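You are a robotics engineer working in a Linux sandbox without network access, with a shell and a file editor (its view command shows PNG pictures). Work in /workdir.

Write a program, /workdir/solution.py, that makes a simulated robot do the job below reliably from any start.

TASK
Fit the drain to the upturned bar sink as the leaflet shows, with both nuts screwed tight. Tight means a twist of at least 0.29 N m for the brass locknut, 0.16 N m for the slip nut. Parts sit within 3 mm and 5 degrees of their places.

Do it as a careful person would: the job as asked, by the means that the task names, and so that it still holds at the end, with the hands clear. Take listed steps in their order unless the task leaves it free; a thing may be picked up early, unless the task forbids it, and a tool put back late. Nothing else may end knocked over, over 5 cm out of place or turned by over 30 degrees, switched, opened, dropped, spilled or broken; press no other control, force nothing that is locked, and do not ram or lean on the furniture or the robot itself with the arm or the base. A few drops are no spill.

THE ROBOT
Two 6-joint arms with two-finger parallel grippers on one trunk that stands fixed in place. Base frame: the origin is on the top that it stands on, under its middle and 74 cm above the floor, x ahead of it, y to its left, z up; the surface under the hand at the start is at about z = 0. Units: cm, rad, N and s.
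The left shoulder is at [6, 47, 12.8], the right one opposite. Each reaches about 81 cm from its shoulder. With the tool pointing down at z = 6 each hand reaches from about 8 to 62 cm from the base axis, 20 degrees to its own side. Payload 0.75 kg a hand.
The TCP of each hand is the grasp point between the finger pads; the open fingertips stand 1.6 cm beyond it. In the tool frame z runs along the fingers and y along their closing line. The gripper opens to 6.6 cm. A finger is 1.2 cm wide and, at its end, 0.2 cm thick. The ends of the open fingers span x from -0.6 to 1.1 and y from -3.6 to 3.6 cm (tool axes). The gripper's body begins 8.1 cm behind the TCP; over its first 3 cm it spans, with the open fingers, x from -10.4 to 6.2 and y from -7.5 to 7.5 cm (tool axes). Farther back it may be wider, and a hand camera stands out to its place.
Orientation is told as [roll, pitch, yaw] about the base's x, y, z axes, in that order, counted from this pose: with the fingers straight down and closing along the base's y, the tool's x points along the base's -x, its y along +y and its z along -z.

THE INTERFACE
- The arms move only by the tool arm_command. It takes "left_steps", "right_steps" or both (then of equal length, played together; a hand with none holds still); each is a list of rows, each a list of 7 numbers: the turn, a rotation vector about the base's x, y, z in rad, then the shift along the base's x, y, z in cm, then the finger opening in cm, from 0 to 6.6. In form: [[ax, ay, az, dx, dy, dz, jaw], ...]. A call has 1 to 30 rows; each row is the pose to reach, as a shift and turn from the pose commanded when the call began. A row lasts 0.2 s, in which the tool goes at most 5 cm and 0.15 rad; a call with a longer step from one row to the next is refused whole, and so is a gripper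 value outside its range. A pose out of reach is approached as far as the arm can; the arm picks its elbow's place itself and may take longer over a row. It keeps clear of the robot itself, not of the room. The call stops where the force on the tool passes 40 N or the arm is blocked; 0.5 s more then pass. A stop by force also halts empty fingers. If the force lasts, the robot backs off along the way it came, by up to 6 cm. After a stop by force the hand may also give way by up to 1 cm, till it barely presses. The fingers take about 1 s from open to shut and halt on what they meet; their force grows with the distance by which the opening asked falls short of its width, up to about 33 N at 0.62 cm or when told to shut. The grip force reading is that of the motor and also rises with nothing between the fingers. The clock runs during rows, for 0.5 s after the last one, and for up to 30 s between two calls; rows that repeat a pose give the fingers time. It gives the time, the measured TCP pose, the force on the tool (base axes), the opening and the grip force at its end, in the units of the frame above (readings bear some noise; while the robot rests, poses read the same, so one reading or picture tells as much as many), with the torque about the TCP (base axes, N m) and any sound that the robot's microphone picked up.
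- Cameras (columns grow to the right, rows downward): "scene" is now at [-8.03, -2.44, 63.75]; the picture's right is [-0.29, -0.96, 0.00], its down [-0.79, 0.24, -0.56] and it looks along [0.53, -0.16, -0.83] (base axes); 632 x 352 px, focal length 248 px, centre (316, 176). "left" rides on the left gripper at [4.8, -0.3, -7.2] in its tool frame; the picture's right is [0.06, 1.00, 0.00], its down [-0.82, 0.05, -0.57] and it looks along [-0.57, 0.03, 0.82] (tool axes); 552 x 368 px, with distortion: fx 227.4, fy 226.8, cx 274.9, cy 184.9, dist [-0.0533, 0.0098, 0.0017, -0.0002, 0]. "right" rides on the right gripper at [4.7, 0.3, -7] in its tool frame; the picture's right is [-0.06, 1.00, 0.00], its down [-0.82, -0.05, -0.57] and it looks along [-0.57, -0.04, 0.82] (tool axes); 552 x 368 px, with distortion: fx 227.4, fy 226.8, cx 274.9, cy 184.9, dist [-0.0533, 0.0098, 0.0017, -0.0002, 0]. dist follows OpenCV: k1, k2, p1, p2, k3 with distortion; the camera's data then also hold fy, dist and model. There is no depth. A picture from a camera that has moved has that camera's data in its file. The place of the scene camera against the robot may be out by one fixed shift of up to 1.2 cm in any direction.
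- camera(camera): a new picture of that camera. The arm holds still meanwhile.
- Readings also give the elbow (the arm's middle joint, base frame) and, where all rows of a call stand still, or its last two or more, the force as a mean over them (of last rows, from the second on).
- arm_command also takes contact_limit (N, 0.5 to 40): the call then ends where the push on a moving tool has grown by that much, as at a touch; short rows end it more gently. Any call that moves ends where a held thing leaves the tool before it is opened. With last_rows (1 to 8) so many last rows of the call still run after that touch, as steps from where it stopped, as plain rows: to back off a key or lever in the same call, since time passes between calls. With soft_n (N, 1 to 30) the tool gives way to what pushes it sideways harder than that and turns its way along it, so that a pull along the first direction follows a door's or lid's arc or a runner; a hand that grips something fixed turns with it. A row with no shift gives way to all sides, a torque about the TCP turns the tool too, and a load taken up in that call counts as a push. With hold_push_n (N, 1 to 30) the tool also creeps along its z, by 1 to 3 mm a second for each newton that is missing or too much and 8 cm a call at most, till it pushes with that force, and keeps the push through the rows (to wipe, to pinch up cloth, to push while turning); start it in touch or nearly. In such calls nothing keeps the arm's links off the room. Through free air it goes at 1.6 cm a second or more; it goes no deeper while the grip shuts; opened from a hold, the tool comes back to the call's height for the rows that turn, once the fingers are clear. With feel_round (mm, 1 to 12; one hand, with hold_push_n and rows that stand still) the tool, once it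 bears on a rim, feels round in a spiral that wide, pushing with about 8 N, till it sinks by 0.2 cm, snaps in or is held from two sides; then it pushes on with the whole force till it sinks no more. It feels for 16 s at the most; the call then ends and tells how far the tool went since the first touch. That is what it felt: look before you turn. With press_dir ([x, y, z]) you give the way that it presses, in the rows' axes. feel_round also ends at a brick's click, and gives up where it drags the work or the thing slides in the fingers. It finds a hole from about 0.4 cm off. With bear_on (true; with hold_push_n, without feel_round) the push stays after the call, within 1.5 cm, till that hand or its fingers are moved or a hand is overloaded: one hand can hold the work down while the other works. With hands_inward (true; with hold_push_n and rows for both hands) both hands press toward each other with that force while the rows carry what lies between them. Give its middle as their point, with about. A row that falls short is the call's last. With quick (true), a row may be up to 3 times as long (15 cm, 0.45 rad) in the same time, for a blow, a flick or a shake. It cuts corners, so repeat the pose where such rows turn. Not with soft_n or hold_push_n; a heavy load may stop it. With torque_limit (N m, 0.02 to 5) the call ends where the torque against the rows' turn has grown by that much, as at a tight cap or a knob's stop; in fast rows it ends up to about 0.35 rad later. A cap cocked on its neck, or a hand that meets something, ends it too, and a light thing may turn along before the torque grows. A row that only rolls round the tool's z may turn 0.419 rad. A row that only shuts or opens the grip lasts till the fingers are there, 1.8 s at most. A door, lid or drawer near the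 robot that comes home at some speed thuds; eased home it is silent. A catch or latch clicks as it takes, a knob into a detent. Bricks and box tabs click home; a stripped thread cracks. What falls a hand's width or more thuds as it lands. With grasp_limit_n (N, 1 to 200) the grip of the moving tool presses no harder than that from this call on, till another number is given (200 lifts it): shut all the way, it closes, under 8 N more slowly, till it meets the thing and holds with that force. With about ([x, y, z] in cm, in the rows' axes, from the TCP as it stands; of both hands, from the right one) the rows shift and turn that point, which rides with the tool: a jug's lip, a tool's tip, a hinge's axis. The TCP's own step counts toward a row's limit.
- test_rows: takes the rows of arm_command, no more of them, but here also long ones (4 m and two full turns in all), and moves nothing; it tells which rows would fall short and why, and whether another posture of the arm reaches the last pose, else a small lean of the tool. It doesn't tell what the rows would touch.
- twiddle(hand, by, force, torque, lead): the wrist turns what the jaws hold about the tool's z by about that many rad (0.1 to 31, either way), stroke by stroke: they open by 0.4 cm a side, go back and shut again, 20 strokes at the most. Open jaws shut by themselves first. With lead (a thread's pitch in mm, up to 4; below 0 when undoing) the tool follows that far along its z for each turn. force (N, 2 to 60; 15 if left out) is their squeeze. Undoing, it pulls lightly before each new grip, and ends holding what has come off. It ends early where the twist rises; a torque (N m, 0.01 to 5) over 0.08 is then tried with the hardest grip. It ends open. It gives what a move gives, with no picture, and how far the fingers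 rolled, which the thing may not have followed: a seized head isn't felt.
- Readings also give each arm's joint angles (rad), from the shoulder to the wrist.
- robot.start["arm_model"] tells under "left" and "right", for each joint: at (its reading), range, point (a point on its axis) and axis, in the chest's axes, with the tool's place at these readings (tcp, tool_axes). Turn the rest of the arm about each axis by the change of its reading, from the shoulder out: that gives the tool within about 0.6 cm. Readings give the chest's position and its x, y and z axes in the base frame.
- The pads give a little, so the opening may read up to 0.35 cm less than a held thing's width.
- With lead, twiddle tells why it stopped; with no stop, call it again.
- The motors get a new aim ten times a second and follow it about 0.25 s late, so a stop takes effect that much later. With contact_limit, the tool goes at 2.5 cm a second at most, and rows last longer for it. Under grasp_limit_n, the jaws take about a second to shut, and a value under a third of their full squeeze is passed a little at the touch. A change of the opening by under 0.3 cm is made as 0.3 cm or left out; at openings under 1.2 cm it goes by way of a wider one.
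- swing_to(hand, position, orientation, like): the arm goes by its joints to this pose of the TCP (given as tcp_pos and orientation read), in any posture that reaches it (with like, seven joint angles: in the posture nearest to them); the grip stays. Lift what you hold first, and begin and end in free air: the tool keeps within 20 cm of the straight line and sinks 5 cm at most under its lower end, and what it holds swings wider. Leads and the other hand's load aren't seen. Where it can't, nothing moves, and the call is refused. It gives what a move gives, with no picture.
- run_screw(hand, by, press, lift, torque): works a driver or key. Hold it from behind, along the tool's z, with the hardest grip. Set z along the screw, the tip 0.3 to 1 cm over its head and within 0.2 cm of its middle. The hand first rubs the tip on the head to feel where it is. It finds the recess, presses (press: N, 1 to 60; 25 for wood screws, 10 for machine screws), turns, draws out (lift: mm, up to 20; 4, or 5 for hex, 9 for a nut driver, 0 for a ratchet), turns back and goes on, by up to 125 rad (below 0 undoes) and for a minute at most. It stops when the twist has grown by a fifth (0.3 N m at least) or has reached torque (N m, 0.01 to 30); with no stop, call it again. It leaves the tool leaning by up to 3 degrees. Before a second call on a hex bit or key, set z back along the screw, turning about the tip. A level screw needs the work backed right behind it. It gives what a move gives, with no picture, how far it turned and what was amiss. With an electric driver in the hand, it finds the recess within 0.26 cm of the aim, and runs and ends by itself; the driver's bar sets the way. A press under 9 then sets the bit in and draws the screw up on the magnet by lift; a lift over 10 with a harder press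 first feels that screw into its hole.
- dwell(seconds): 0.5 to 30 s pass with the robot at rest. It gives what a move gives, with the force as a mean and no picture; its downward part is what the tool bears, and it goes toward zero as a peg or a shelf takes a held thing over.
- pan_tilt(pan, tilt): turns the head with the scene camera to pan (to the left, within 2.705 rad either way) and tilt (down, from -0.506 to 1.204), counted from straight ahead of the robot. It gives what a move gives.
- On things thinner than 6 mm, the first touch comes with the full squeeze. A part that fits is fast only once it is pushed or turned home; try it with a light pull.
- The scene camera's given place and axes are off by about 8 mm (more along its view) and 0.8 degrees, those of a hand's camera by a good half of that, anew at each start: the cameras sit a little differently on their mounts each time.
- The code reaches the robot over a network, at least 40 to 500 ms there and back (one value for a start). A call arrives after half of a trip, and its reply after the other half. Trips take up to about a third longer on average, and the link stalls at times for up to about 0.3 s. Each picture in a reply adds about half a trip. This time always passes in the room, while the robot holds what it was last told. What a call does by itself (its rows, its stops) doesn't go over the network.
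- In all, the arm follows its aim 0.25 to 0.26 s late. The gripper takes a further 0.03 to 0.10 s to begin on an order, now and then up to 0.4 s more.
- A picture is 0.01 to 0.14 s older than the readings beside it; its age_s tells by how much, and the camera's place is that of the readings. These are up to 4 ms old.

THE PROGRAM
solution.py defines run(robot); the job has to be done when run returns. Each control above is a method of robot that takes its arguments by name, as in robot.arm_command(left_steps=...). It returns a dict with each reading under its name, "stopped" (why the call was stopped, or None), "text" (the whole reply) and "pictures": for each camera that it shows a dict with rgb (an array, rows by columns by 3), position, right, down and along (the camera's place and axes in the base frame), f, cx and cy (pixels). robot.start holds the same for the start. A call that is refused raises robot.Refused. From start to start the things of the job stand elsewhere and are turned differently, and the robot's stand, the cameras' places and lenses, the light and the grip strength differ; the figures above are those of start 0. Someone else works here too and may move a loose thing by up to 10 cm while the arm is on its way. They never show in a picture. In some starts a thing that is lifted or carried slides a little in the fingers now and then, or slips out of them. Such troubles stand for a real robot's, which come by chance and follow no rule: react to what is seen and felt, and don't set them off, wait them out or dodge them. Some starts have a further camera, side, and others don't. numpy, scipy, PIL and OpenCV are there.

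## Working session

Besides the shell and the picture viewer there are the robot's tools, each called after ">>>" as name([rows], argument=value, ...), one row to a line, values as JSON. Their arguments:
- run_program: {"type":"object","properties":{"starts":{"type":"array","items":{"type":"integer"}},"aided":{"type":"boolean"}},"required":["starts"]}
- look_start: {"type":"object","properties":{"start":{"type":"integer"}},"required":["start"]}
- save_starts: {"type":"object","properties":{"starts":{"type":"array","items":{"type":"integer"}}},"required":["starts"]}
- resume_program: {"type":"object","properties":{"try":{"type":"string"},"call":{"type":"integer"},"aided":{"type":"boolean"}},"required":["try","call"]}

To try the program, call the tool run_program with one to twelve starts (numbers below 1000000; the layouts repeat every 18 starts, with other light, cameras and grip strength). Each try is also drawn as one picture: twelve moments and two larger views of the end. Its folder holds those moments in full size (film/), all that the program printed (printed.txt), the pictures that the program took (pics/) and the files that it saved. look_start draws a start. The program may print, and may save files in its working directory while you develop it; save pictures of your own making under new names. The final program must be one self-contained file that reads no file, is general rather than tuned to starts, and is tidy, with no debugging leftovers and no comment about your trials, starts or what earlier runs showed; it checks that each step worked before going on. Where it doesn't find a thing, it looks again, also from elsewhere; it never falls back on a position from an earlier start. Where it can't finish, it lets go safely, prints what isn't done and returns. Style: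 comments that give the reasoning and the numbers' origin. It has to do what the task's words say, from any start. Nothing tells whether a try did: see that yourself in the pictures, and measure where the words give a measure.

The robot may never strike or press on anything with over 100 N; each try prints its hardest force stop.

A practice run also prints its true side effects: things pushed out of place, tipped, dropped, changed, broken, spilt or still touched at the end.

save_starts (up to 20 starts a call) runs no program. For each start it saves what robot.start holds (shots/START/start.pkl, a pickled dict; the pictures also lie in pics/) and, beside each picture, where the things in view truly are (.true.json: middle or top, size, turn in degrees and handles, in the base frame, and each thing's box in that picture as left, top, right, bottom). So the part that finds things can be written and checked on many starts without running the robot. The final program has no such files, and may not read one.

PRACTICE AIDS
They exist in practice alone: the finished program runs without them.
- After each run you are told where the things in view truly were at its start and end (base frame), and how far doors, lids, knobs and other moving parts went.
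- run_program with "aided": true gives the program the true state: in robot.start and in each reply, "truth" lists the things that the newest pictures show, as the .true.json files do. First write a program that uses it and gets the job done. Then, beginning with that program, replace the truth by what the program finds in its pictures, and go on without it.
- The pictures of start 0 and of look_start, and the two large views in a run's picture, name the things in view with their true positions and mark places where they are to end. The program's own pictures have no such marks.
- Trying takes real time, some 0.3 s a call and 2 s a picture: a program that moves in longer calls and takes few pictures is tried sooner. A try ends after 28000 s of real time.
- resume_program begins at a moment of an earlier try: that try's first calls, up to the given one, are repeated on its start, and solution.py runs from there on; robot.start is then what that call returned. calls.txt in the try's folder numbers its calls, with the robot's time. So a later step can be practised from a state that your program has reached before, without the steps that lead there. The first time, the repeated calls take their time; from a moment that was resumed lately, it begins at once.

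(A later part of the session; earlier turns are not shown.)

```bash
cd /workdir; python3 -c "
import pickle,cv2,numpy as np
ims=[]
for s in [3,4,5,6,7,8,9,10,11,16,17,17]:
    d=pickle.load(open(f'shots/{s}/start.pkl','rb'))
    p=d['pictures']['side']
    im=p['rgb'][:,:,::-1].copy()
    print(s,{k:v for k,v in p.items() if k!='rgb'})
    cv2.putText(im,str(s),(5,25),0,1,(0,255,255),2)
    ims.append(im)
cv2.imwrite(f'tmp/side.png',np.vstack([np.hstack(ims[4*i:4*i+4]) for i in range(3)]))
d=pickle.load(open(f'shots/9/start.pkl','rb')); print(d['text'])
"
```

```text
3 {'position': array([ 58.95, 296.11,  95.06]), 'right': array([-0.9926,  0.1211,  0.    ]), 'down': array([ 0.0315,  0.2581, -0.9656]), 'along': array([-0.1169, -0.9585, -0.26  ]), 'f': 745.0, 'cx': 279.2, 'cy': 287.0, 'fy': 746.9, 'dist': array([ 0.0955, -0.0251, -0.0013,  0.0023,  0.    ]), 'model': 'radial', 'age_s': 0.022}
4 {'position': array([ 62.09, 257.76, 142.05]), 'right': array([-0.9878,  0.1558,  0.    ]), 'down': array([ 0.0716,  0.4541, -0.8881]), 'along': array([-0.1383, -0.8772, -0.4597]), 'f': 745.0, 'cx': 279.2, 'cy': 287.0, 'fy': 746.9, 'dist': array([ 0.0955, -0.0251, -0.0013,  0.0023,  0.    ]), 'model': 'radial', 'age_s': 0.067}
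5 {'position': array([ 60.62, 277.94, 105.18]), 'right': array([-0.9911,  0.1329,  0.    ]), 'down': array([ 0.0394,  0.2937, -0.9551]), 'along': array([-0.1269, -0.9466, -0.2963]), 'f': 745.0, 'cx': 279.2, 'cy': 287.0, 'fy': 746.9, 'dist': array([ 0.0955, -0.0251, -0.0013,  0.0023,  0.    ]), 'model': 'radial', 'age_s': 0.028}
6 {'position': array([ 34.45, 334.45, 103.15]), 'right': array([-0.9993,  0.0371,  0.    ]), 'down': array([ 0.0093,  0.2509, -0.968 ]), 'along': array([-0.0359, -0.9673, -0.251 ]), 'f': 745.0, 'cx': 279.2, 'cy': 287.0, 'fy': 746.9, 'dist': array([ 0.0955, -0.0251, -0.0013,  0.0023,  0.    ]), 'model': 'radial', 'age_s': 0.117}
7 {'position': array([ 54.85, 270.  , 145.07]), 'right': array([-0.992 ,  0.1259,  0.    ]), 'down': array([ 0.0576,  0.4541, -0.8891]), 'along': array([-0.1119, -0.882 , -0.4577]), 'f': 745.0, 'cx': 279.2, 'cy': 287.0, 'fy': 746.9, 'dist': array([ 0.0955, -0.0251, -0.0013,  0.0023,  0.    ]), 'model': 'radial', 'age_s': 0.046}
8 {'position': array([ 51.56, 346.89, 133.85]), 'right': array([-0.9959,  0.0904,  0.    ]), 'down': array([ 0.0297,  0.3276, -0.9443]), 'along': array([-0.0854, -0.9405, -0.3289]), 'f': 745.0, 'cx': 279.2, 'cy': 287.0, 'fy': 746.9, 'dist': array([ 0.0955, -0.0251, -0.0013,  0.0023,  0.    ]), 'model': 'radial', 'age_s': 0.018}
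9 {'position': array([-266.92,  570.16,  158.79]), 'right': array([-0.8909, -0.4541,  0.    ]), 'down': array([-0.095 ,  0.1864, -0.9779]), 'along': array([ 0.4441, -0.8712, -0.2092]), 'f': 745.0, 'cx': 279.2, 'cy': 287.0, 'fy': 746.9, 'dist': array([ 0.0955, -0.0251, -0.0013,  0.0023,  0.    ]), 'model': 'radial', 'age_s': 0.09}
10 {'position': array([-210.18,  555.41,  147.94]), 'right': array([-0.9144, -0.4048,  0.    ]), 'down': array([-0.0853,  0.1926, -0.9776]), 'along': array([ 0.3957, -0.8939, -0.2106]), 'f': 745.0, 'cx': 279.2, 'cy': 287.0, 'fy': 746.9, 'dist': array([ 0.0955, -0.0251, -0.0013,  0.0023,  0.    ]), 'model': 'radial', 'age_s': 0.027}
11 {'position': array([-699.03,  407.78,  134.71]), 'right': array([-0.4848, -0.8747,  0.    ]), 'down': array([-0.1143,  0.0633, -0.9914]), 'along': array([ 0.8672, -0.4806, -0.1306]), 'f': 745.0, 'cx': 279.2, 'cy': 287.0, 'fy': 746.9, 'dist': array([ 0.0955, -0.0251, -0.0013,  0.0023,  0.    ]), 'model': 'radial', 'age_s': 0.109}
16 {'position': array([ -9.52, 388.59, 129.83]), 'right': array([-0.9945, -0.1048,  0.    ]), 'down': array([-0.03  ,  0.2842, -0.9583]), 'along': array([ 0.1005, -0.953 , -0.2858]), 'f': 745.0, 'cx': 279.2, 'cy': 287.0, 'fy': 746.9, 'dist': array([ 0.0955, -0.0251, -0.0013,  0.0023,  0.    ]), 'model': 'radial', 'age_s': 0.018}
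17 {'position': array([ 88.53, 440.21, 149.  ]), 'right': array([-0.9895,  0.1448,  0.    ]), 'down': array([ 0.0403,  0.2755, -0.9604]), 'along': array([-0.1391, -0.9503, -0.2785]), 'f': 745.0, 'cx': 279.2, 'cy': 287.0, 'fy': 746.9, 'dist': array([ 0.0955, -0.0251, -0.0013,  0.0023,  0.    ]), 'model': 'radial', 'age_s': 0.081}
17 {'position': array([ 88.53, 440.21, 149.  ]), 'right': array([-0.9895,  0.1448,  0.    ]), 'down': array([ 0.0403,  0.2755, -0.9604]), 'along': array([-0.1391, -0.9503, -0.2785]), 'f': 745.0, 'cx': 279.2, 'cy': 287.0, 'fy': 746.9, 'dist': array([ 0.0955, -0.0251, -0.0013,  0.0023,  0.    ]), 'model': 'radial', 'age_s': 0.081}
t: 0.0
left_tcp_pos: [30.48, 18.03, 35.3]
left_orientation: [0.016, 0.012, -0.003]
left_contact_force: [0.5, 0.2, 0.1]
left_wrist_torque: [-0.01, -0.01, 0.0]
left_opening: 6.6
left_grasp_force: 0.0
left_joint angles: [0.869, 0.206, 0.0, 0.867, 0.0, 2.089, 0.866]
left_elbow: [13.7, 37.9, 40.9]
right_tcp_pos: [30.02, -47.05, 32.4]
right_orientation: [-0.002, 0.016, -0.003]
right_contact_force: [0.9, -0.1, 0.4]
right_wrist_torque: [0.0, 0.01, 0.02]
right_opening: 6.6
right_grasp_force: 0.0
right_joint angles: [0.0, -0.333, 0.0, 1.59, -0.002, 1.902, 0.003]
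right_elbow: [1.81, -47.0, 43.09]
chest position: [-0.0, 0.0, 12.79]
chest axes: [[1.0, 0.0, 0.0], [0.0, 1.0, 0.0], [0.0, 0.0, 1.0]]
```

View /workdir/tmp/side.png

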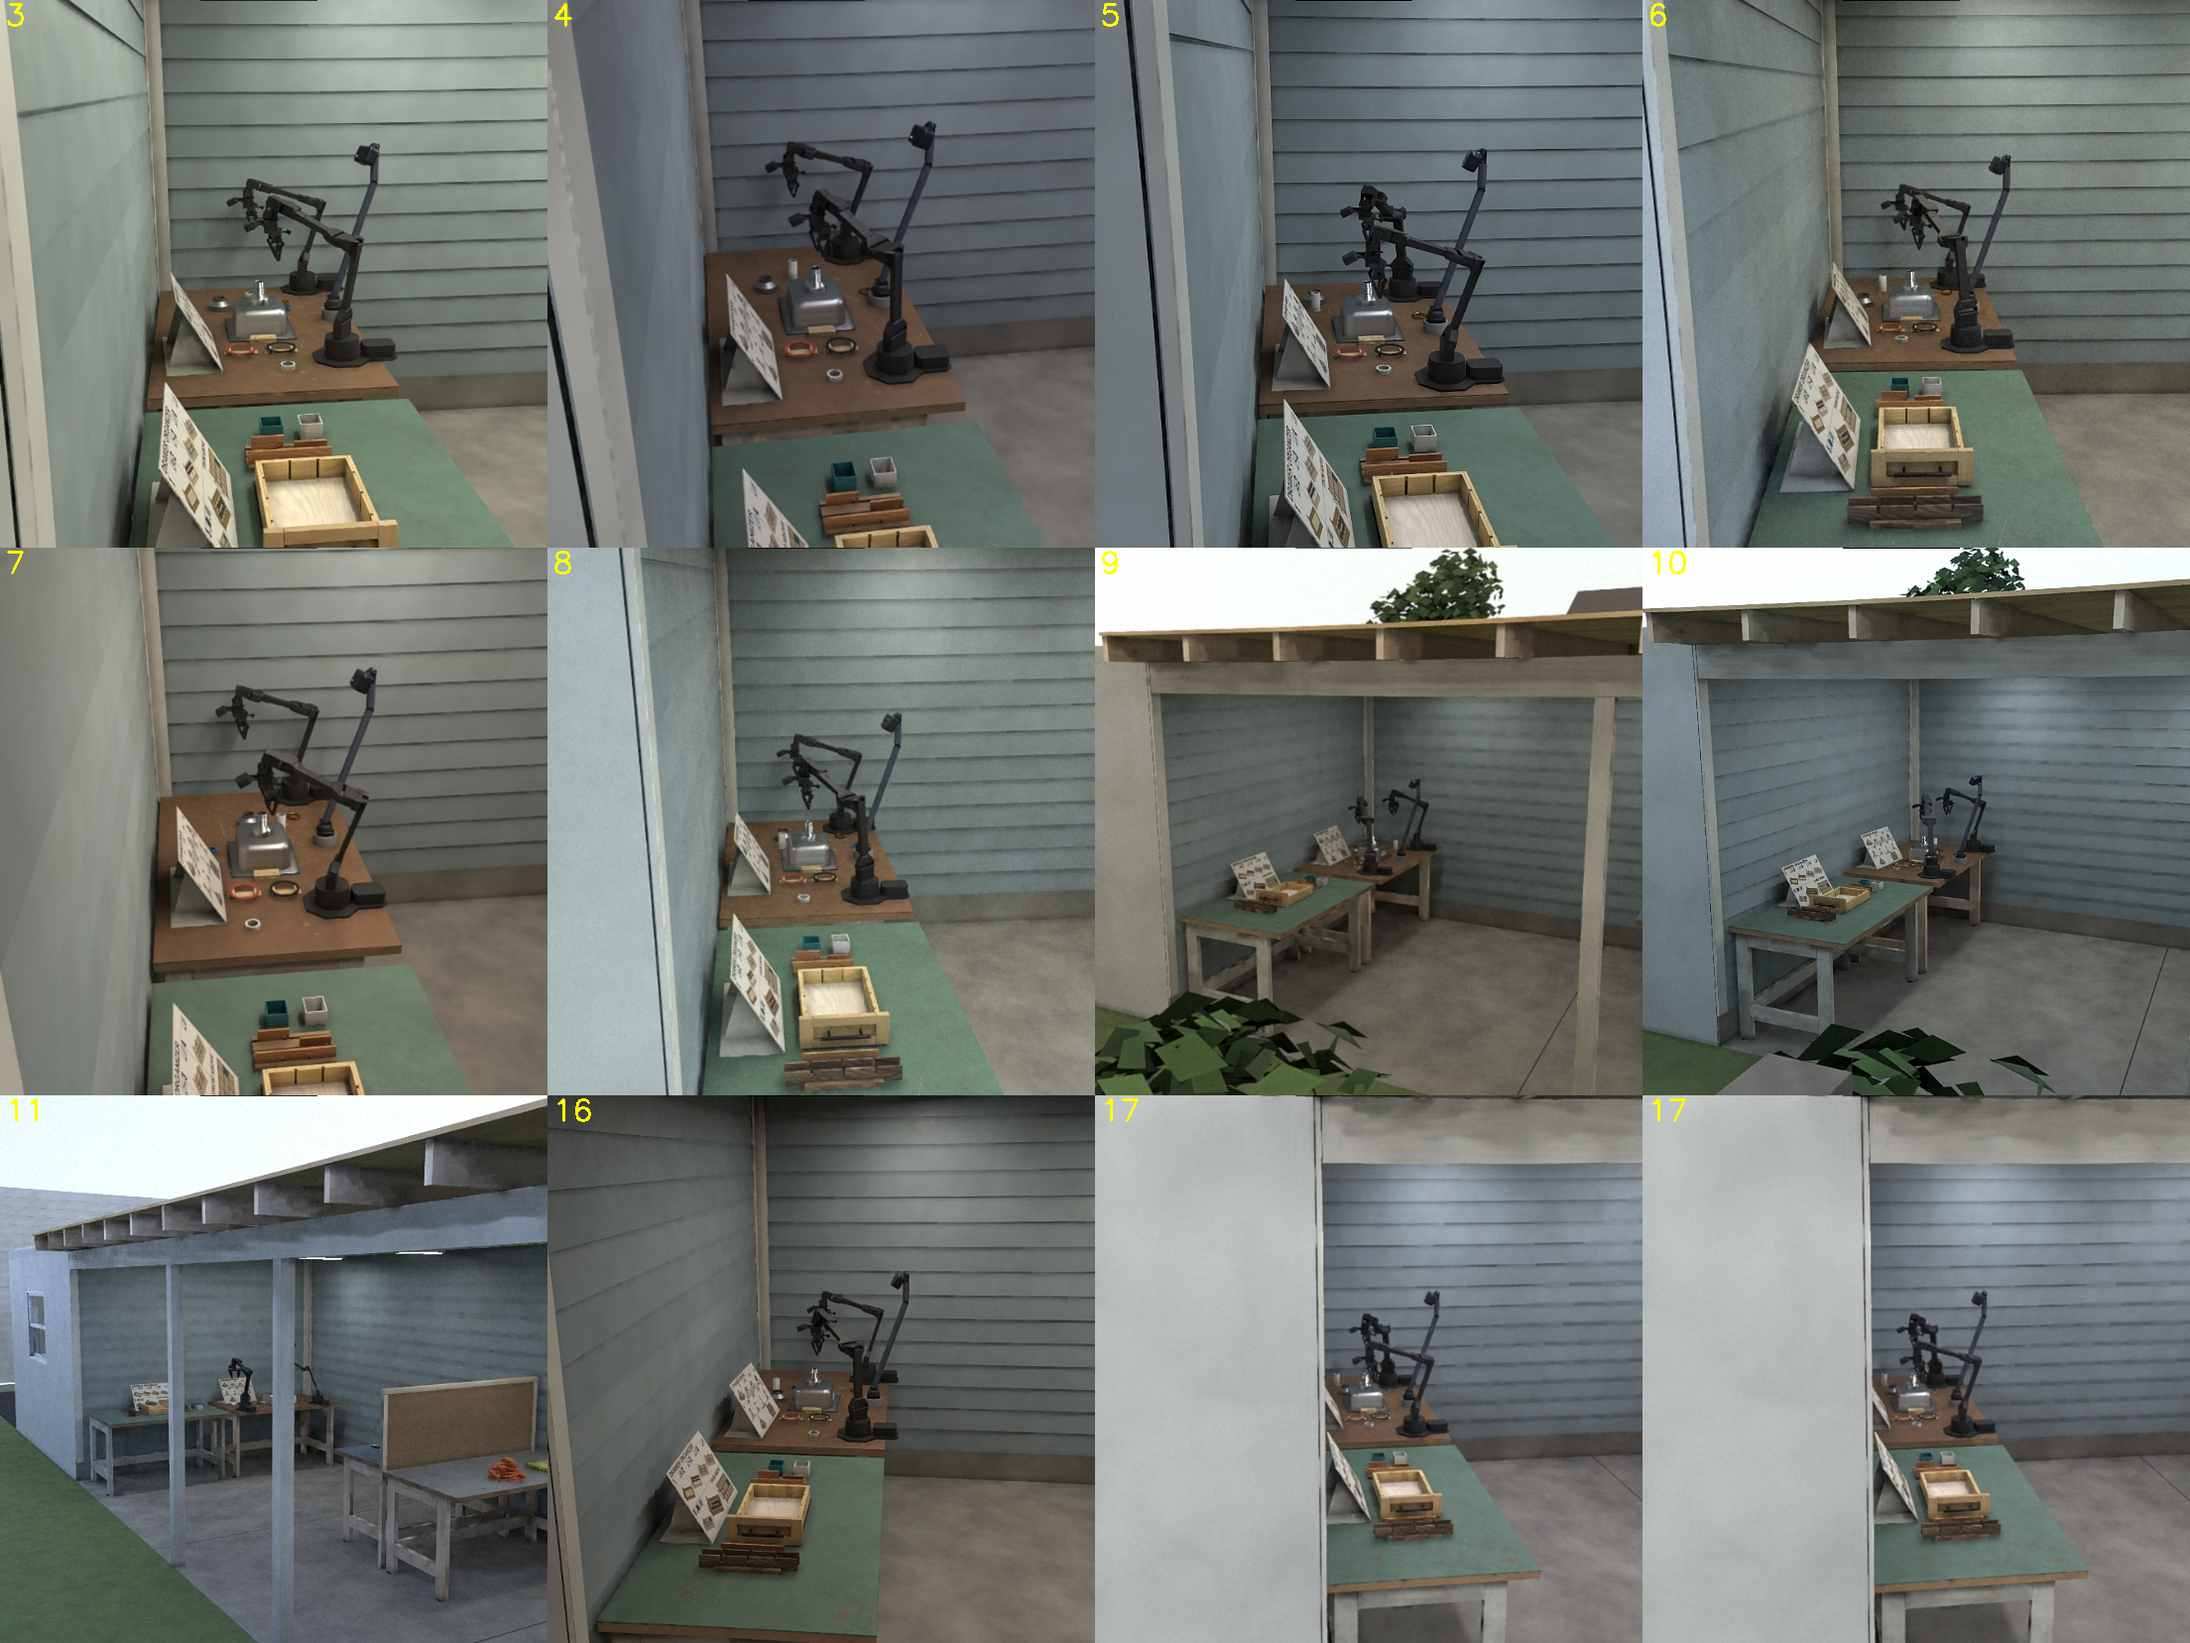

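>>> look_start(start=5)

```text
t: 0.0
left_tcp_pos: [30.03, 46.88, 32.4]
left_orientation: [0.002, 0.016, 0.0]
left_contact_force: [1.0, 0.2, 0.5]
left_wrist_torque: [-0.02, -0.01, 0.03]
left_opening: 6.6
left_grasp_force: 0.0
left_joint angles: [0.005, -0.333, 0.0, 1.59, 0.0, 1.902, 0.005]
left_elbow: [1.81, 47.01, 43.09]
right_tcp_pos: [25.84, -12.93, 35.26]
right_orientation: [-0.016, 0.01, 0.005]
right_contact_force: [-0.4, -0.6, 0.6]
right_wrist_torque: [-0.05, 0.0, 0.01]
right_opening: 6.6
right_grasp_force: 0.0
right_joint angles: [1.042, 0.279, 0.0, 0.759, 0.002, 2.122, 1.037]
right_elbow: [12.99, -34.89, 39.99]
chest position: [-0.0, 0.0, 12.81]
chest axes: [[1.0, -0.0002, 0.0], [0.0002, 1.0, 0.0], [0.0, 0.0, 1.0]]
head pan, tilt: [-0.175, 1.091]
pictures: runs/002_start5/pics/000_scene.png, runs/002_start5/pics/000_right.png, runs/002_start5/pics/000_left.png, runs/002_start5/pics/000_side.png
```

```bash
cd /workdir; mkdir -p dev; cat > dev/base0.py <<'EOF'
import numpy as np, cv2, pickle, time, os
from scipy.spatial.transform import Rotation as Rot
R0 = np.diag([-1., 1., -1.])
def rpy2R(o): return Rot.from_euler('xyz', o).as_matrix() @ R0
class Arm:
    def __init__(s, robot, side):
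        s.robot, s.side = robot, side
        s.r = robot.start
        s.jaw = 6.6
    @property
    def p(s): return np.array(s.r[s.side+'_tcp_pos'], float)
    @property
    def R(s): return rpy2R(s.r[s.side+'_orientation'])
    def rows(s, rows, **kw):
        s.r = s.robot.arm_command(**{s.side+'_steps': [[float(v) for v in r] for r in rows]}, **kw)
        return s.r
    def rel(s, d=(0,0,0), rv=(0,0,0), jaw=None, step=3., astep=0.12, hold=0, **kw):
        if jaw is not None: s.jaw = jaw
        d = np.array(d, float); rv = np.array(rv, float)
        n = max(1, int(np.ceil(max(np.linalg.norm(d)/step, np.linalg.norm(rv)/astep))))
        if n+hold > 30:
            s.rel(d/2, rv/2, None, step, astep, 0, **kw)
            return s.rel(d/2, rv/2, None, step, astep, hold, **kw)
        rows = [list(rv*k/n)+list(d*k/n)+[s.jaw] for k in range(1, n+1)]
        return s.rows(rows+[rows[-1]]*hold, **kw)
    def goto(s, p, o=None, R=None, **kw):
        if R is None: R = s.R if o is None else rpy2R(o)
        return s.rel(np.array(p)-s.p, Rot.from_matrix(R @ s.R.T).as_rotvec(), **kw)
    def show(s, tag=''):
        r = s.r; k = s.side
        print(tag, 't', r['t'], r[k+'_tcp_pos'], r[k+'_orientation'], 'F', r[k+'_contact_force'], 'T', r[k+'_wrist_torque'], 'op', r[k+'_opening'], r[k+'_grasp_force'], 'stop', r['stopped'])
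EOF
cat > dev/e1.py <<'EOF'
def run(robot):
    print(os.getcwd(), os.listdir('.'), os.path.exists('/workdir/dev'))
    L = Arm(robot, 'left'); Rr = Arm(robot, 'right')
    print([m for m in dir(robot) if not m.startswith('_')])
    Rr.goto([30,-30,35],[0,0,0]); print(Rr.r['text']); print(Rr.r.keys(), list(Rr.r['pictures']))
    for p,o in [([36,30,30],[0,-0.55,0]),([45,40,27],[0,-0.7,0]),([45,30,27],[0,-0.7,0]),([45,20,27],[0,-0.7,0]),([41,20,20],[0,-0.7,0]),([41,30,20],[0,-0.7,0]),([41,40,20],[0,-0.7,0]),([36,36,13],[0,-0.7,0]),([36,24,13],[0,-0.7,0])]:
        L.goto(p,o); L.show()
        r=robot.camera(camera='left')
    print(r['text'], r.keys())
EOF
cat dev/base0.py dev/e1.py > solution.py
```

```text
(no output)
```

>>> run_program(starts=[5], aided=true)

```text
start 5: the program ran to its end; ended at 17 s after 19 calls; force stops 0; side effects: none; picture: runs/003_start5/film.png
truly, at the start (base frame, cm): rubber gasket middle [22.0, 22.5, 1.8], turned -90.0 degrees; friction ring middle [37.0, 22.5, 1.7], turned -90.0 degrees; pressure cup middle [47.0, -42.2, 2.6], turned -79.0 degrees; sealing washer middle [29.1, -43.8, 0.8], turned 43.0 degrees; flanged tailpiece middle [47.0, -30.5, 4.0], turned 20.0 degrees; brass locknut middle [3.8, -16.9, 0.6], turned -9.0 degrees; slip nut middle [26.6, 38.7, 0.8], turned -130.0 degrees; drain leaflet middle [55.3, 30.1, 13.3], turned -92.0 degrees
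truly, at the end (base frame, cm): rubber gasket middle [22.0, 22.5, 1.8], turned -90.0 degrees; friction ring middle [37.0, 22.5, 1.7], turned -90.0 degrees; pressure cup middle [47.0, -42.2, 2.6], turned -79.0 degrees; sealing washer middle [29.1, -43.8, 0.8], turned 43.0 degrees; flanged tailpiece middle [47.0, -30.5, 4.0], turned 20.0 degrees; brass locknut middle [3.8, -16.9, 0.6], turned -9.0 degrees; slip nut middle [26.6, 38.7, 0.8], turned -130.0 degrees; drain leaflet middle [55.3, 30.1, 13.3], turned -92.0 degrees
/workdir/runs/003_start5 ['.link', 'solution.py', 'printed.txt', 'pics'] True
['Refused', 'start']
t: 1.8
left_tcp_pos: [30.03, 46.84, 32.4]
left_orientation: [-0.002, 0.016, 0.0]
left_contact_force: [-0.1, -0.8, 0.8]
left_wrist_torque: [0.02, 0.04, 0.02]
left_opening: 6.6
left_grasp_force: 0.1
left_joint angles: [0.005, -0.333, 0.0, 1.59, 0.002, 1.901, 0.005]
left_elbow: [1.81, 47.01, 43.09]
right_tcp_pos: [30.07, -29.97, 35.19]
right_orientation: [0.002, 0.007, -0.002]
right_contact_force: [1.5, 2.2, 2.6]
right_wrist_torque: [-0.01, 0.05, -0.03]
right_opening: 6.6
right_grasp_force: 0.1
right_joint angles: [0.613, -0.129, 0.0, 1.293, 0.005, 1.983, 0.616]
right_elbow: [7.68, -45.8, 43.3]
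right joints allow a turn about the tool's z of: [2.443, -3.665]
chest position: [-0.0, 0.0, 12.81]
chest axes: [[1.0, 0.0, 0.0], [0.0, 1.0, 0.0], [0.0, 0.0, 1.0]]
head pan, tilt: [-0.175, 1.091]
dict_keys(['stopped', 'text', 't', 'left_tcp_pos', 'left_orientation', 'left_contact_force', 'left_wrist_torque', 'left_opening', 'left_grasp_force', 'left_joint angles', 'left_elbow', 'right_tcp_pos', 'right_orientation', 'right_contact_force', 'right_wrist_torque', 'right_opening', 'right_grasp_force', 'right_joint angles', 'right_elbow', "right joints allow a turn about the tool's z of", 'chest position', 'chest axes', 'head pan, tilt', 'truth', 'pictures']) []
 t 3.9 [35.88, 30.0, 30.24] [0.003, -0.552, -0.005] F [1.3, -0.7, 2.1] T [0.03, 0.04, 0.02] op 6.6 0.1 stop None
 t 5.6 [44.95, 39.98, 26.89] [-0.006, -0.7, 0.01] F [1.1, -0.1, 1.4] T [-0.04, 0.02, 0.04] op 6.6 0.1 stop None
 t 7.2 [44.86, 30.32, 26.28] [0.016, -0.691, -0.011] F [-2.2, 1.8, -2.6] T [-0.02, 0.0, -0.06] op 6.6 0.1 stop None
 t 8.8 [45.15, 19.91, 26.78] [0.009, -0.694, -0.012] F [-2.1, 2.1, -1.4] T [-0.02, 0.01, -0.03] op 6.6 0.1 stop None
 t 10.2 [41.25, 19.77, 19.99] [0.003, -0.702, 0.001] F [2.2, -1.7, 0.8] T [-0.01, 0.01, 0.0] op 6.6 0.1 stop None
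 t 11.8 [40.88, 29.88, 20.43] [-0.01, -0.707, 0.012] F [1.8, -1.9, 0.2] T [0.02, -0.01, 0.04] op 6.6 0.0 stop None
 t 13.4 [41.0, 40.03, 20.03] [-0.012, -0.7, 0.005] F [1.9, -1.5, 0.6] T [-0.03, 0.04, 0.03] op 6.6 0.2 stop None
 t 15.0 [36.03, 36.28, 13.65] [-0.007, -0.71, 0.007] F [0.9, -0.7, 1.9] T [0.07, 0.01, 0.03] op 6.6 0.2 stop None
 t 16.8 [35.65, 24.38, 12.27] [0.021, -0.698, -0.017] F [-2.4, 1.6, -0.5] T [0.04, 0.05, -0.08] op 6.6 0.0 stop None
taken dict_keys(['stopped', 'text', 'taken', 'truth', 'pictures'])
```

```bash
cd /workdir; ls runs/003_start5 runs/003_start5/pics; cat runs/003_start5/calls.txt | cut -c1-200; cat > dev/mont.py <<'EOF'
import sys,cv2,numpy as np,glob
# usage: mont.py out cols scale rot files...
out,cols,sc,rot=sys.argv[1],int(sys.argv[2]),float(sys.argv[3]),int(sys.argv[4])
ims=[]
for f in sys.argv[5:]:
    im=cv2.imread(f)
    if rot: im=im[::-1,::-1].copy()
    im=cv2.resize(im,None,fx=sc,fy=sc,interpolation=cv2.INTER_CUBIC)
    cv2.putText(im,f.split('/')[-1][:-4],(5,18),0,0.55,(0,255,255),2)
    ims.append(im)
h=max(i.shape[0] for i in ims);w=max(i.shape[1] for i in ims)
ims=[cv2.copyMakeBorder(i,0,h-i.shape[0],0,w-i.shape[1],0) for i in ims]
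while len(ims)%cols: ims.append(np.zeros_like(ims[0]))
cv2.imwrite(out,np.vstack([np.hstack(ims[i:i+cols]) for i in range(0,len(ims),cols)]))
EOF
python3 dev/mont.py tmp/m.png 3 1.15 1 $(ls runs/003_start5/pics/*left.png | tail -9)
```

```text
runs/003_start5:
calls.txt
film
film.png
pics
printed.txt
solution.py

runs/003_start5/pics:
000_left.json
000_left.png
000_right.json
000_right.png
000_scene.json
000_scene.png
000_side.json
000_side.png
003_left.json
003_left.png
006_left.json
006_left.png
008_left.json
008_left.png
010_left.json
010_left.png
012_left.json
012_left.png
015_left.json
015_left.png
017_left.json
017_left.png
019_left.json
019_left.png
021_left.json
021_left.png
1 1.8 s arm_command
2 3.9 s arm_command
3 4.0 s camera
4 5.6 s arm_command
5 5.8 s camera
6 7.2 s arm_command
7 7.3 s camera
8 8.8 s arm_command
9 8.9 s camera
10 10.2 s arm_command
11 10.3 s camera
12 11.8 s arm_command
13 11.9 s camera
14 13.4 s arm_command
15 13.5 s camera
16 15.0 s arm_command
17 15.1 s camera
18 16.8 s arm_command
19 16.9 s camera
```

View /workdir/tmp/m.png

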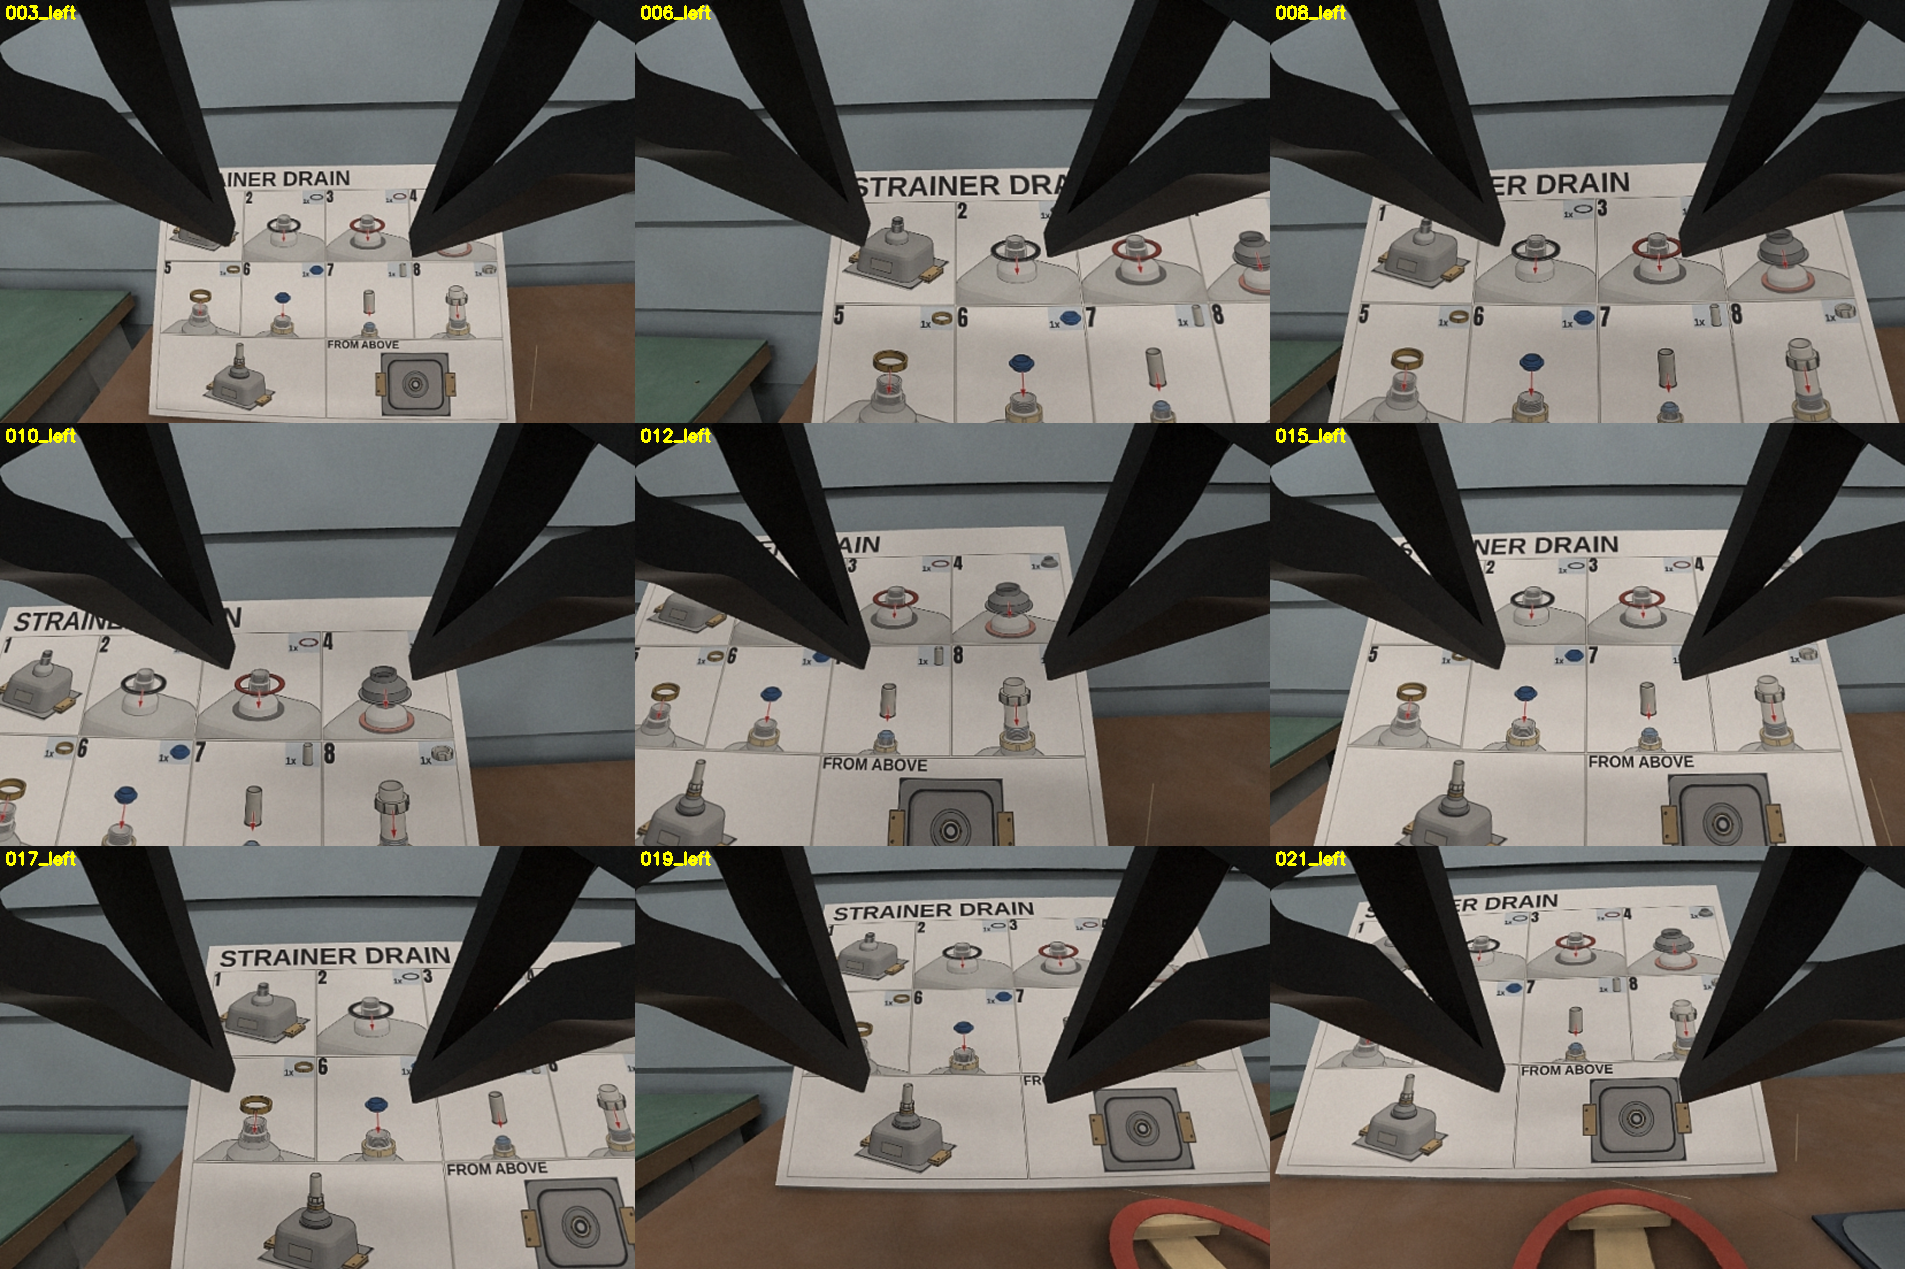

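```bash
cd /workdir; cat > dev/e2.py <<'EOF'
LOG=[]
def snap(robot, A, tag):
    r=robot.camera(camera=A.side)
    LOG.append(dict(tag=tag, side=A.side, pic=r['pictures'][A.side], truth=r.get('truth'), r={k:v for k,v in A.r.items() if k!='pictures'}))
    cv2.imwrite(f'{len(LOG):02d}_{tag}.png', r['pictures'][A.side]['rgb'][:,:,::-1])
    pickle.dump(LOG,open('log.pkl','wb'))
def look(robot, A, target, dist, elev, az, tag, v=0.0):
    # camera at dist from target, looking down by elev, heading az; target appears v rad above the picture centre
    d=np.array([np.cos(elev)*np.cos(az),np.cos(elev)*np.sin(az),-np.sin(elev)])
    cam=np.array(target)-dist*d
    pitch=-(np.pi/2-(elev-v)-0.607)
    R=rpy2R([0,pitch,az])
    p=cam-R@np.array([4.75,0,-7.1])
    A.goto(p,R=R); A.goto(p,R=R); A.show(tag); snap(robot,A,tag)
def run(robot):
    L = Arm(robot, 'left'); Rr = Arm(robot, 'right')
    Rr.goto([30,-30,35],[0,0,0])
    for y in (35.5,25.5,15.5):
        look(robot,L,[52,y,13.5],12.5,0.6,0,'leaf',0.25)
    look(robot,L,[48.5,39,5.5],12.5,0.7,0,'leaf',0.25)
    L.goto([30,35,25],[0,0,0])
    look(robot,L,[26.6,38.7,0.8],13,1.3,0,'slip',0.3)
    look(robot,L,[26.6,38.7,0.8],13,0.8,0,'slip',0.3)
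    L.goto([25,30,15],[0,0,0])
    look(robot,L,[22,22.5,1.8],18,1.3,0,'gask',0.4)
    look(robot,L,[22,22.5,1.8],18,0.8,-1.0,'gask',0.4)
    look(robot,L,[37,22.5,1.8],18,0.8,-0.8,'fric',0.4)
    L.goto([25,35,30],[0,0,0])
    S=[29,-4,17]
    Rr.goto([25,-20,35],[0,0,1.0])
    look(robot,Rr,S,22,1.4,1.1,'str',0.4)
    look(robot,Rr,S,18,1.0,1.1,'str',0.4)
    look(robot,Rr,S,18,0.6,1.1,'str',0.4)
    look(robot,Rr,S,18,0.3,1.1,'str',0.4)
    Rr.goto([25,-30,30],[0,0,0.5])
    look(robot,Rr,[47,-30.5,4],17,1.3,0.4,'tail',0.3)
    look(robot,Rr,[47,-30.5,4],17,0.6,0.4,'tail',0.3)
    look(robot,Rr,[47,-42.2,2.6],17,0.6,0.1,'cup',0.3)
    look(robot,Rr,[47,-42.2,2.6],17,1.3,0.1,'cup',0.3)
    Rr.goto([30,-43,20],[0,0,0])
    look(robot,Rr,[29.1,-43.8,0.8],12.5,1.3,0.1,'wash',0.3)
    look(robot,Rr,[29.1,-43.8,0.8],12.5,0.8,0.1,'wash',0.3)
    Rr.goto([25,-30,20],[0,0,0.8])
    Rr.goto([5,-20,15],[0,0,1.6])
    look(robot,Rr,[3.8,-16.9,0.6],13,1.3,1.6,'lock',0.3)
    look(robot,Rr,[3.8,-16.9,0.6],13,0.8,1.6,'lock',0.3)
EOF
cat dev/base0.py dev/e2.py > solution.py
```

```text
(no output)
```

>>> run_program(starts=[5], aided=true)

```text
start 5: the program ran to its end; ended at 79 s after 72 calls; force stops 0; side effects: none; picture: runs/004_start5/film.png
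truly, at the start (base frame, cm): rubber gasket middle [22.0, 22.5, 1.8], turned -90.0 degrees; friction ring middle [37.0, 22.5, 1.7], turned -90.0 degrees; pressure cup middle [47.0, -42.2, 2.6], turned -79.0 degrees; sealing washer middle [29.1, -43.8, 0.8], turned 43.0 degrees; flanged tailpiece middle [47.0, -30.5, 4.0], turned 20.0 degrees; brass locknut middle [3.8, -16.9, 0.6], turned -9.0 degrees; slip nut middle [26.6, 38.7, 0.8], turned -130.0 degrees; drain leaflet middle [55.3, 30.1, 13.3], turned -92.0 degrees
truly, at the end (base frame, cm): rubber gasket middle [22.0, 22.5, 1.8], turned -90.0 degrees; friction ring middle [37.0, 22.5, 1.7], turned -90.0 degrees; pressure cup middle [47.0, -42.2, 2.6], turned -79.0 degrees; sealing washer middle [29.1, -43.8, 0.8], turned 43.0 degrees; flanged tailpiece middle [47.0, -30.5, 4.0], turned 20.0 degrees; brass locknut middle [3.8, -16.9, 0.6], turned -9.0 degrees; slip nut middle [26.6, 38.7, 0.8], turned -130.0 degrees; drain leaflet middle [55.3, 30.1, 13.3], turned -92.0 degrees
leaf t 5.3 [49.62, 35.57, 17.29] [0.007, -0.618, -0.002] F [-1.3, 0.8, 0.8] T [0.02, 0.08, 0.02] op 6.6 0.2 stop None
leaf t 7.7 [49.64, 25.35, 17.37] [-0.003, -0.609, 0.005] F [-3.4, 1.4, -1.0] T [-0.05, 0.0, 0.02] op 6.6 0.0 stop None
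leaf t 10.1 [49.97, 15.51, 17.62] [-0.002, -0.623, 0.006] F [-0.9, 1.4, 1.1] T [0.03, 0.03, 0.0] op 6.6 0.1 stop None
leaf t 13.6 [46.49, 38.82, 9.86] [0.002, -0.517, -0.007] F [2.0, -1.3, 0.0] T [0.01, 0.0, 0.01] op 6.6 0.1 stop None
slip t 18.8 [27.41, 38.81, 5.8] [0.0, 0.042, 0.0] F [-0.4, -0.9, 0.2] T [0.04, 0.05, 0.0] op 6.6 0.1 stop None
slip t 21.5 [25.07, 38.69, 5.97] [0.003, -0.473, 0.0] F [2.6, -0.7, 0.0] T [-0.01, -0.04, -0.05] op 6.6 0.0 stop None
gask t 25.3 [22.48, 22.46, 12.38] [0.002, -0.066, -0.003] F [-1.6, 2.3, 0.4] T [0.0, 0.05, -0.01] op 6.6 0.1 stop None
gask t 28.9 [19.53, 26.58, 11.28] [0.0, -0.569, -1.0] F [1.0, -0.9, 0.4] T [0.03, 0.01, -0.05] op 6.6 0.1 stop None
fric t 31.8 [33.91, 25.79, 11.29] [0.007, -0.571, -0.808] F [-1.6, 0.9, -0.3] T [0.0, 0.06, 0.01] op 6.6 0.0 stop None
str t 39.5 [28.37, -7.59, 32.01] [0.008, 0.023, 1.08] F [0.9, 0.6, 1.3] T [-0.02, 0.07, 0.03] op 6.6 0.1 stop None
str t 42.0 [27.55, -6.49, 26.72] [0.002, -0.353, 1.099] F [0.7, 1.5, -1.2] T [0.01, 0.02, -0.05] op 6.6 0.1 stop None
str t 44.5 [26.01, -9.93, 25.76] [0.002, -0.777, 1.101] F [0.0, 1.2, 0.5] T [-0.02, 0.04, -0.07] op 6.6 0.0 stop None
str t 46.7 [25.13, -11.75, 22.99] [0.007, -1.07, 1.091] F [0.4, 2.1, 0.9] T [-0.07, 0.0, 0.04] op 6.6 0.0 stop None
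tail t 53.1 [47.1, -30.49, 13.06] [0.0, 0.035, 0.402] F [-3.2, -0.9, -0.3] T [0.0, -0.04, -0.01] op 6.6 0.2 stop None
tail t 56.0 [41.57, -32.83, 10.81] [0.005, -0.668, 0.398] F [2.8, 3.2, 0.3] T [-0.04, 0.07, -0.03] op 6.6 0.0 stop None
cup t 58.6 [41.09, -42.88, 9.69] [-0.009, -0.668, 0.103] F [1.2, -1.3, 0.5] T [-0.01, -0.02, 0.04] op 6.6 0.0 stop None
cup t 61.5 [47.02, -42.06, 11.78] [0.001, 0.045, 0.096] F [-3.4, -0.3, -1.1] T [0.05, -0.04, -0.08] op 6.6 0.1 stop None
wash t 66.1 [29.69, -43.66, 5.2] [-0.004, 0.052, 0.104] F [-1.3, -0.5, 0.4] T [-0.04, 0.01, 0.0] op 6.6 0.0 stop None
wash t 68.8 [27.91, -43.95, 5.55] [0.002, -0.475, 0.096] F [1.7, -0.2, -0.4] T [0.02, -0.01, 0.01] op 6.6 0.1 stop None
lock t 75.6 [3.71, -15.65, 5.93] [-0.002, 0.03, 1.597] F [0.2, 0.8, 1.4] T [-0.06, 0.06, 0.04] op 6.6 0.1 stop None
lock t 78.3 [3.88, -18.53, 5.68] [-0.005, -0.47, 1.602] F [1.7, 2.0, -0.9] T [-0.02, 0.03, -0.01] op 6.6 0.1 stop None
```

```bash
cd /workdir; cd runs/004_start5; python3 ../../dev/mont.py ../../tmp/m.png 2 1.7 1 0[1-4]_*.png;  python3 ../../dev/mont.py ../../tmp/m2.png 2 1.7 1 1[0-3]_*.png; python3 ../../dev/mont.py ../../tmp/m3.png 4 0.9 1 0[5-9]_*.png 1[4-9]_*.png 2*_*.png
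```

```text
(no output)
```

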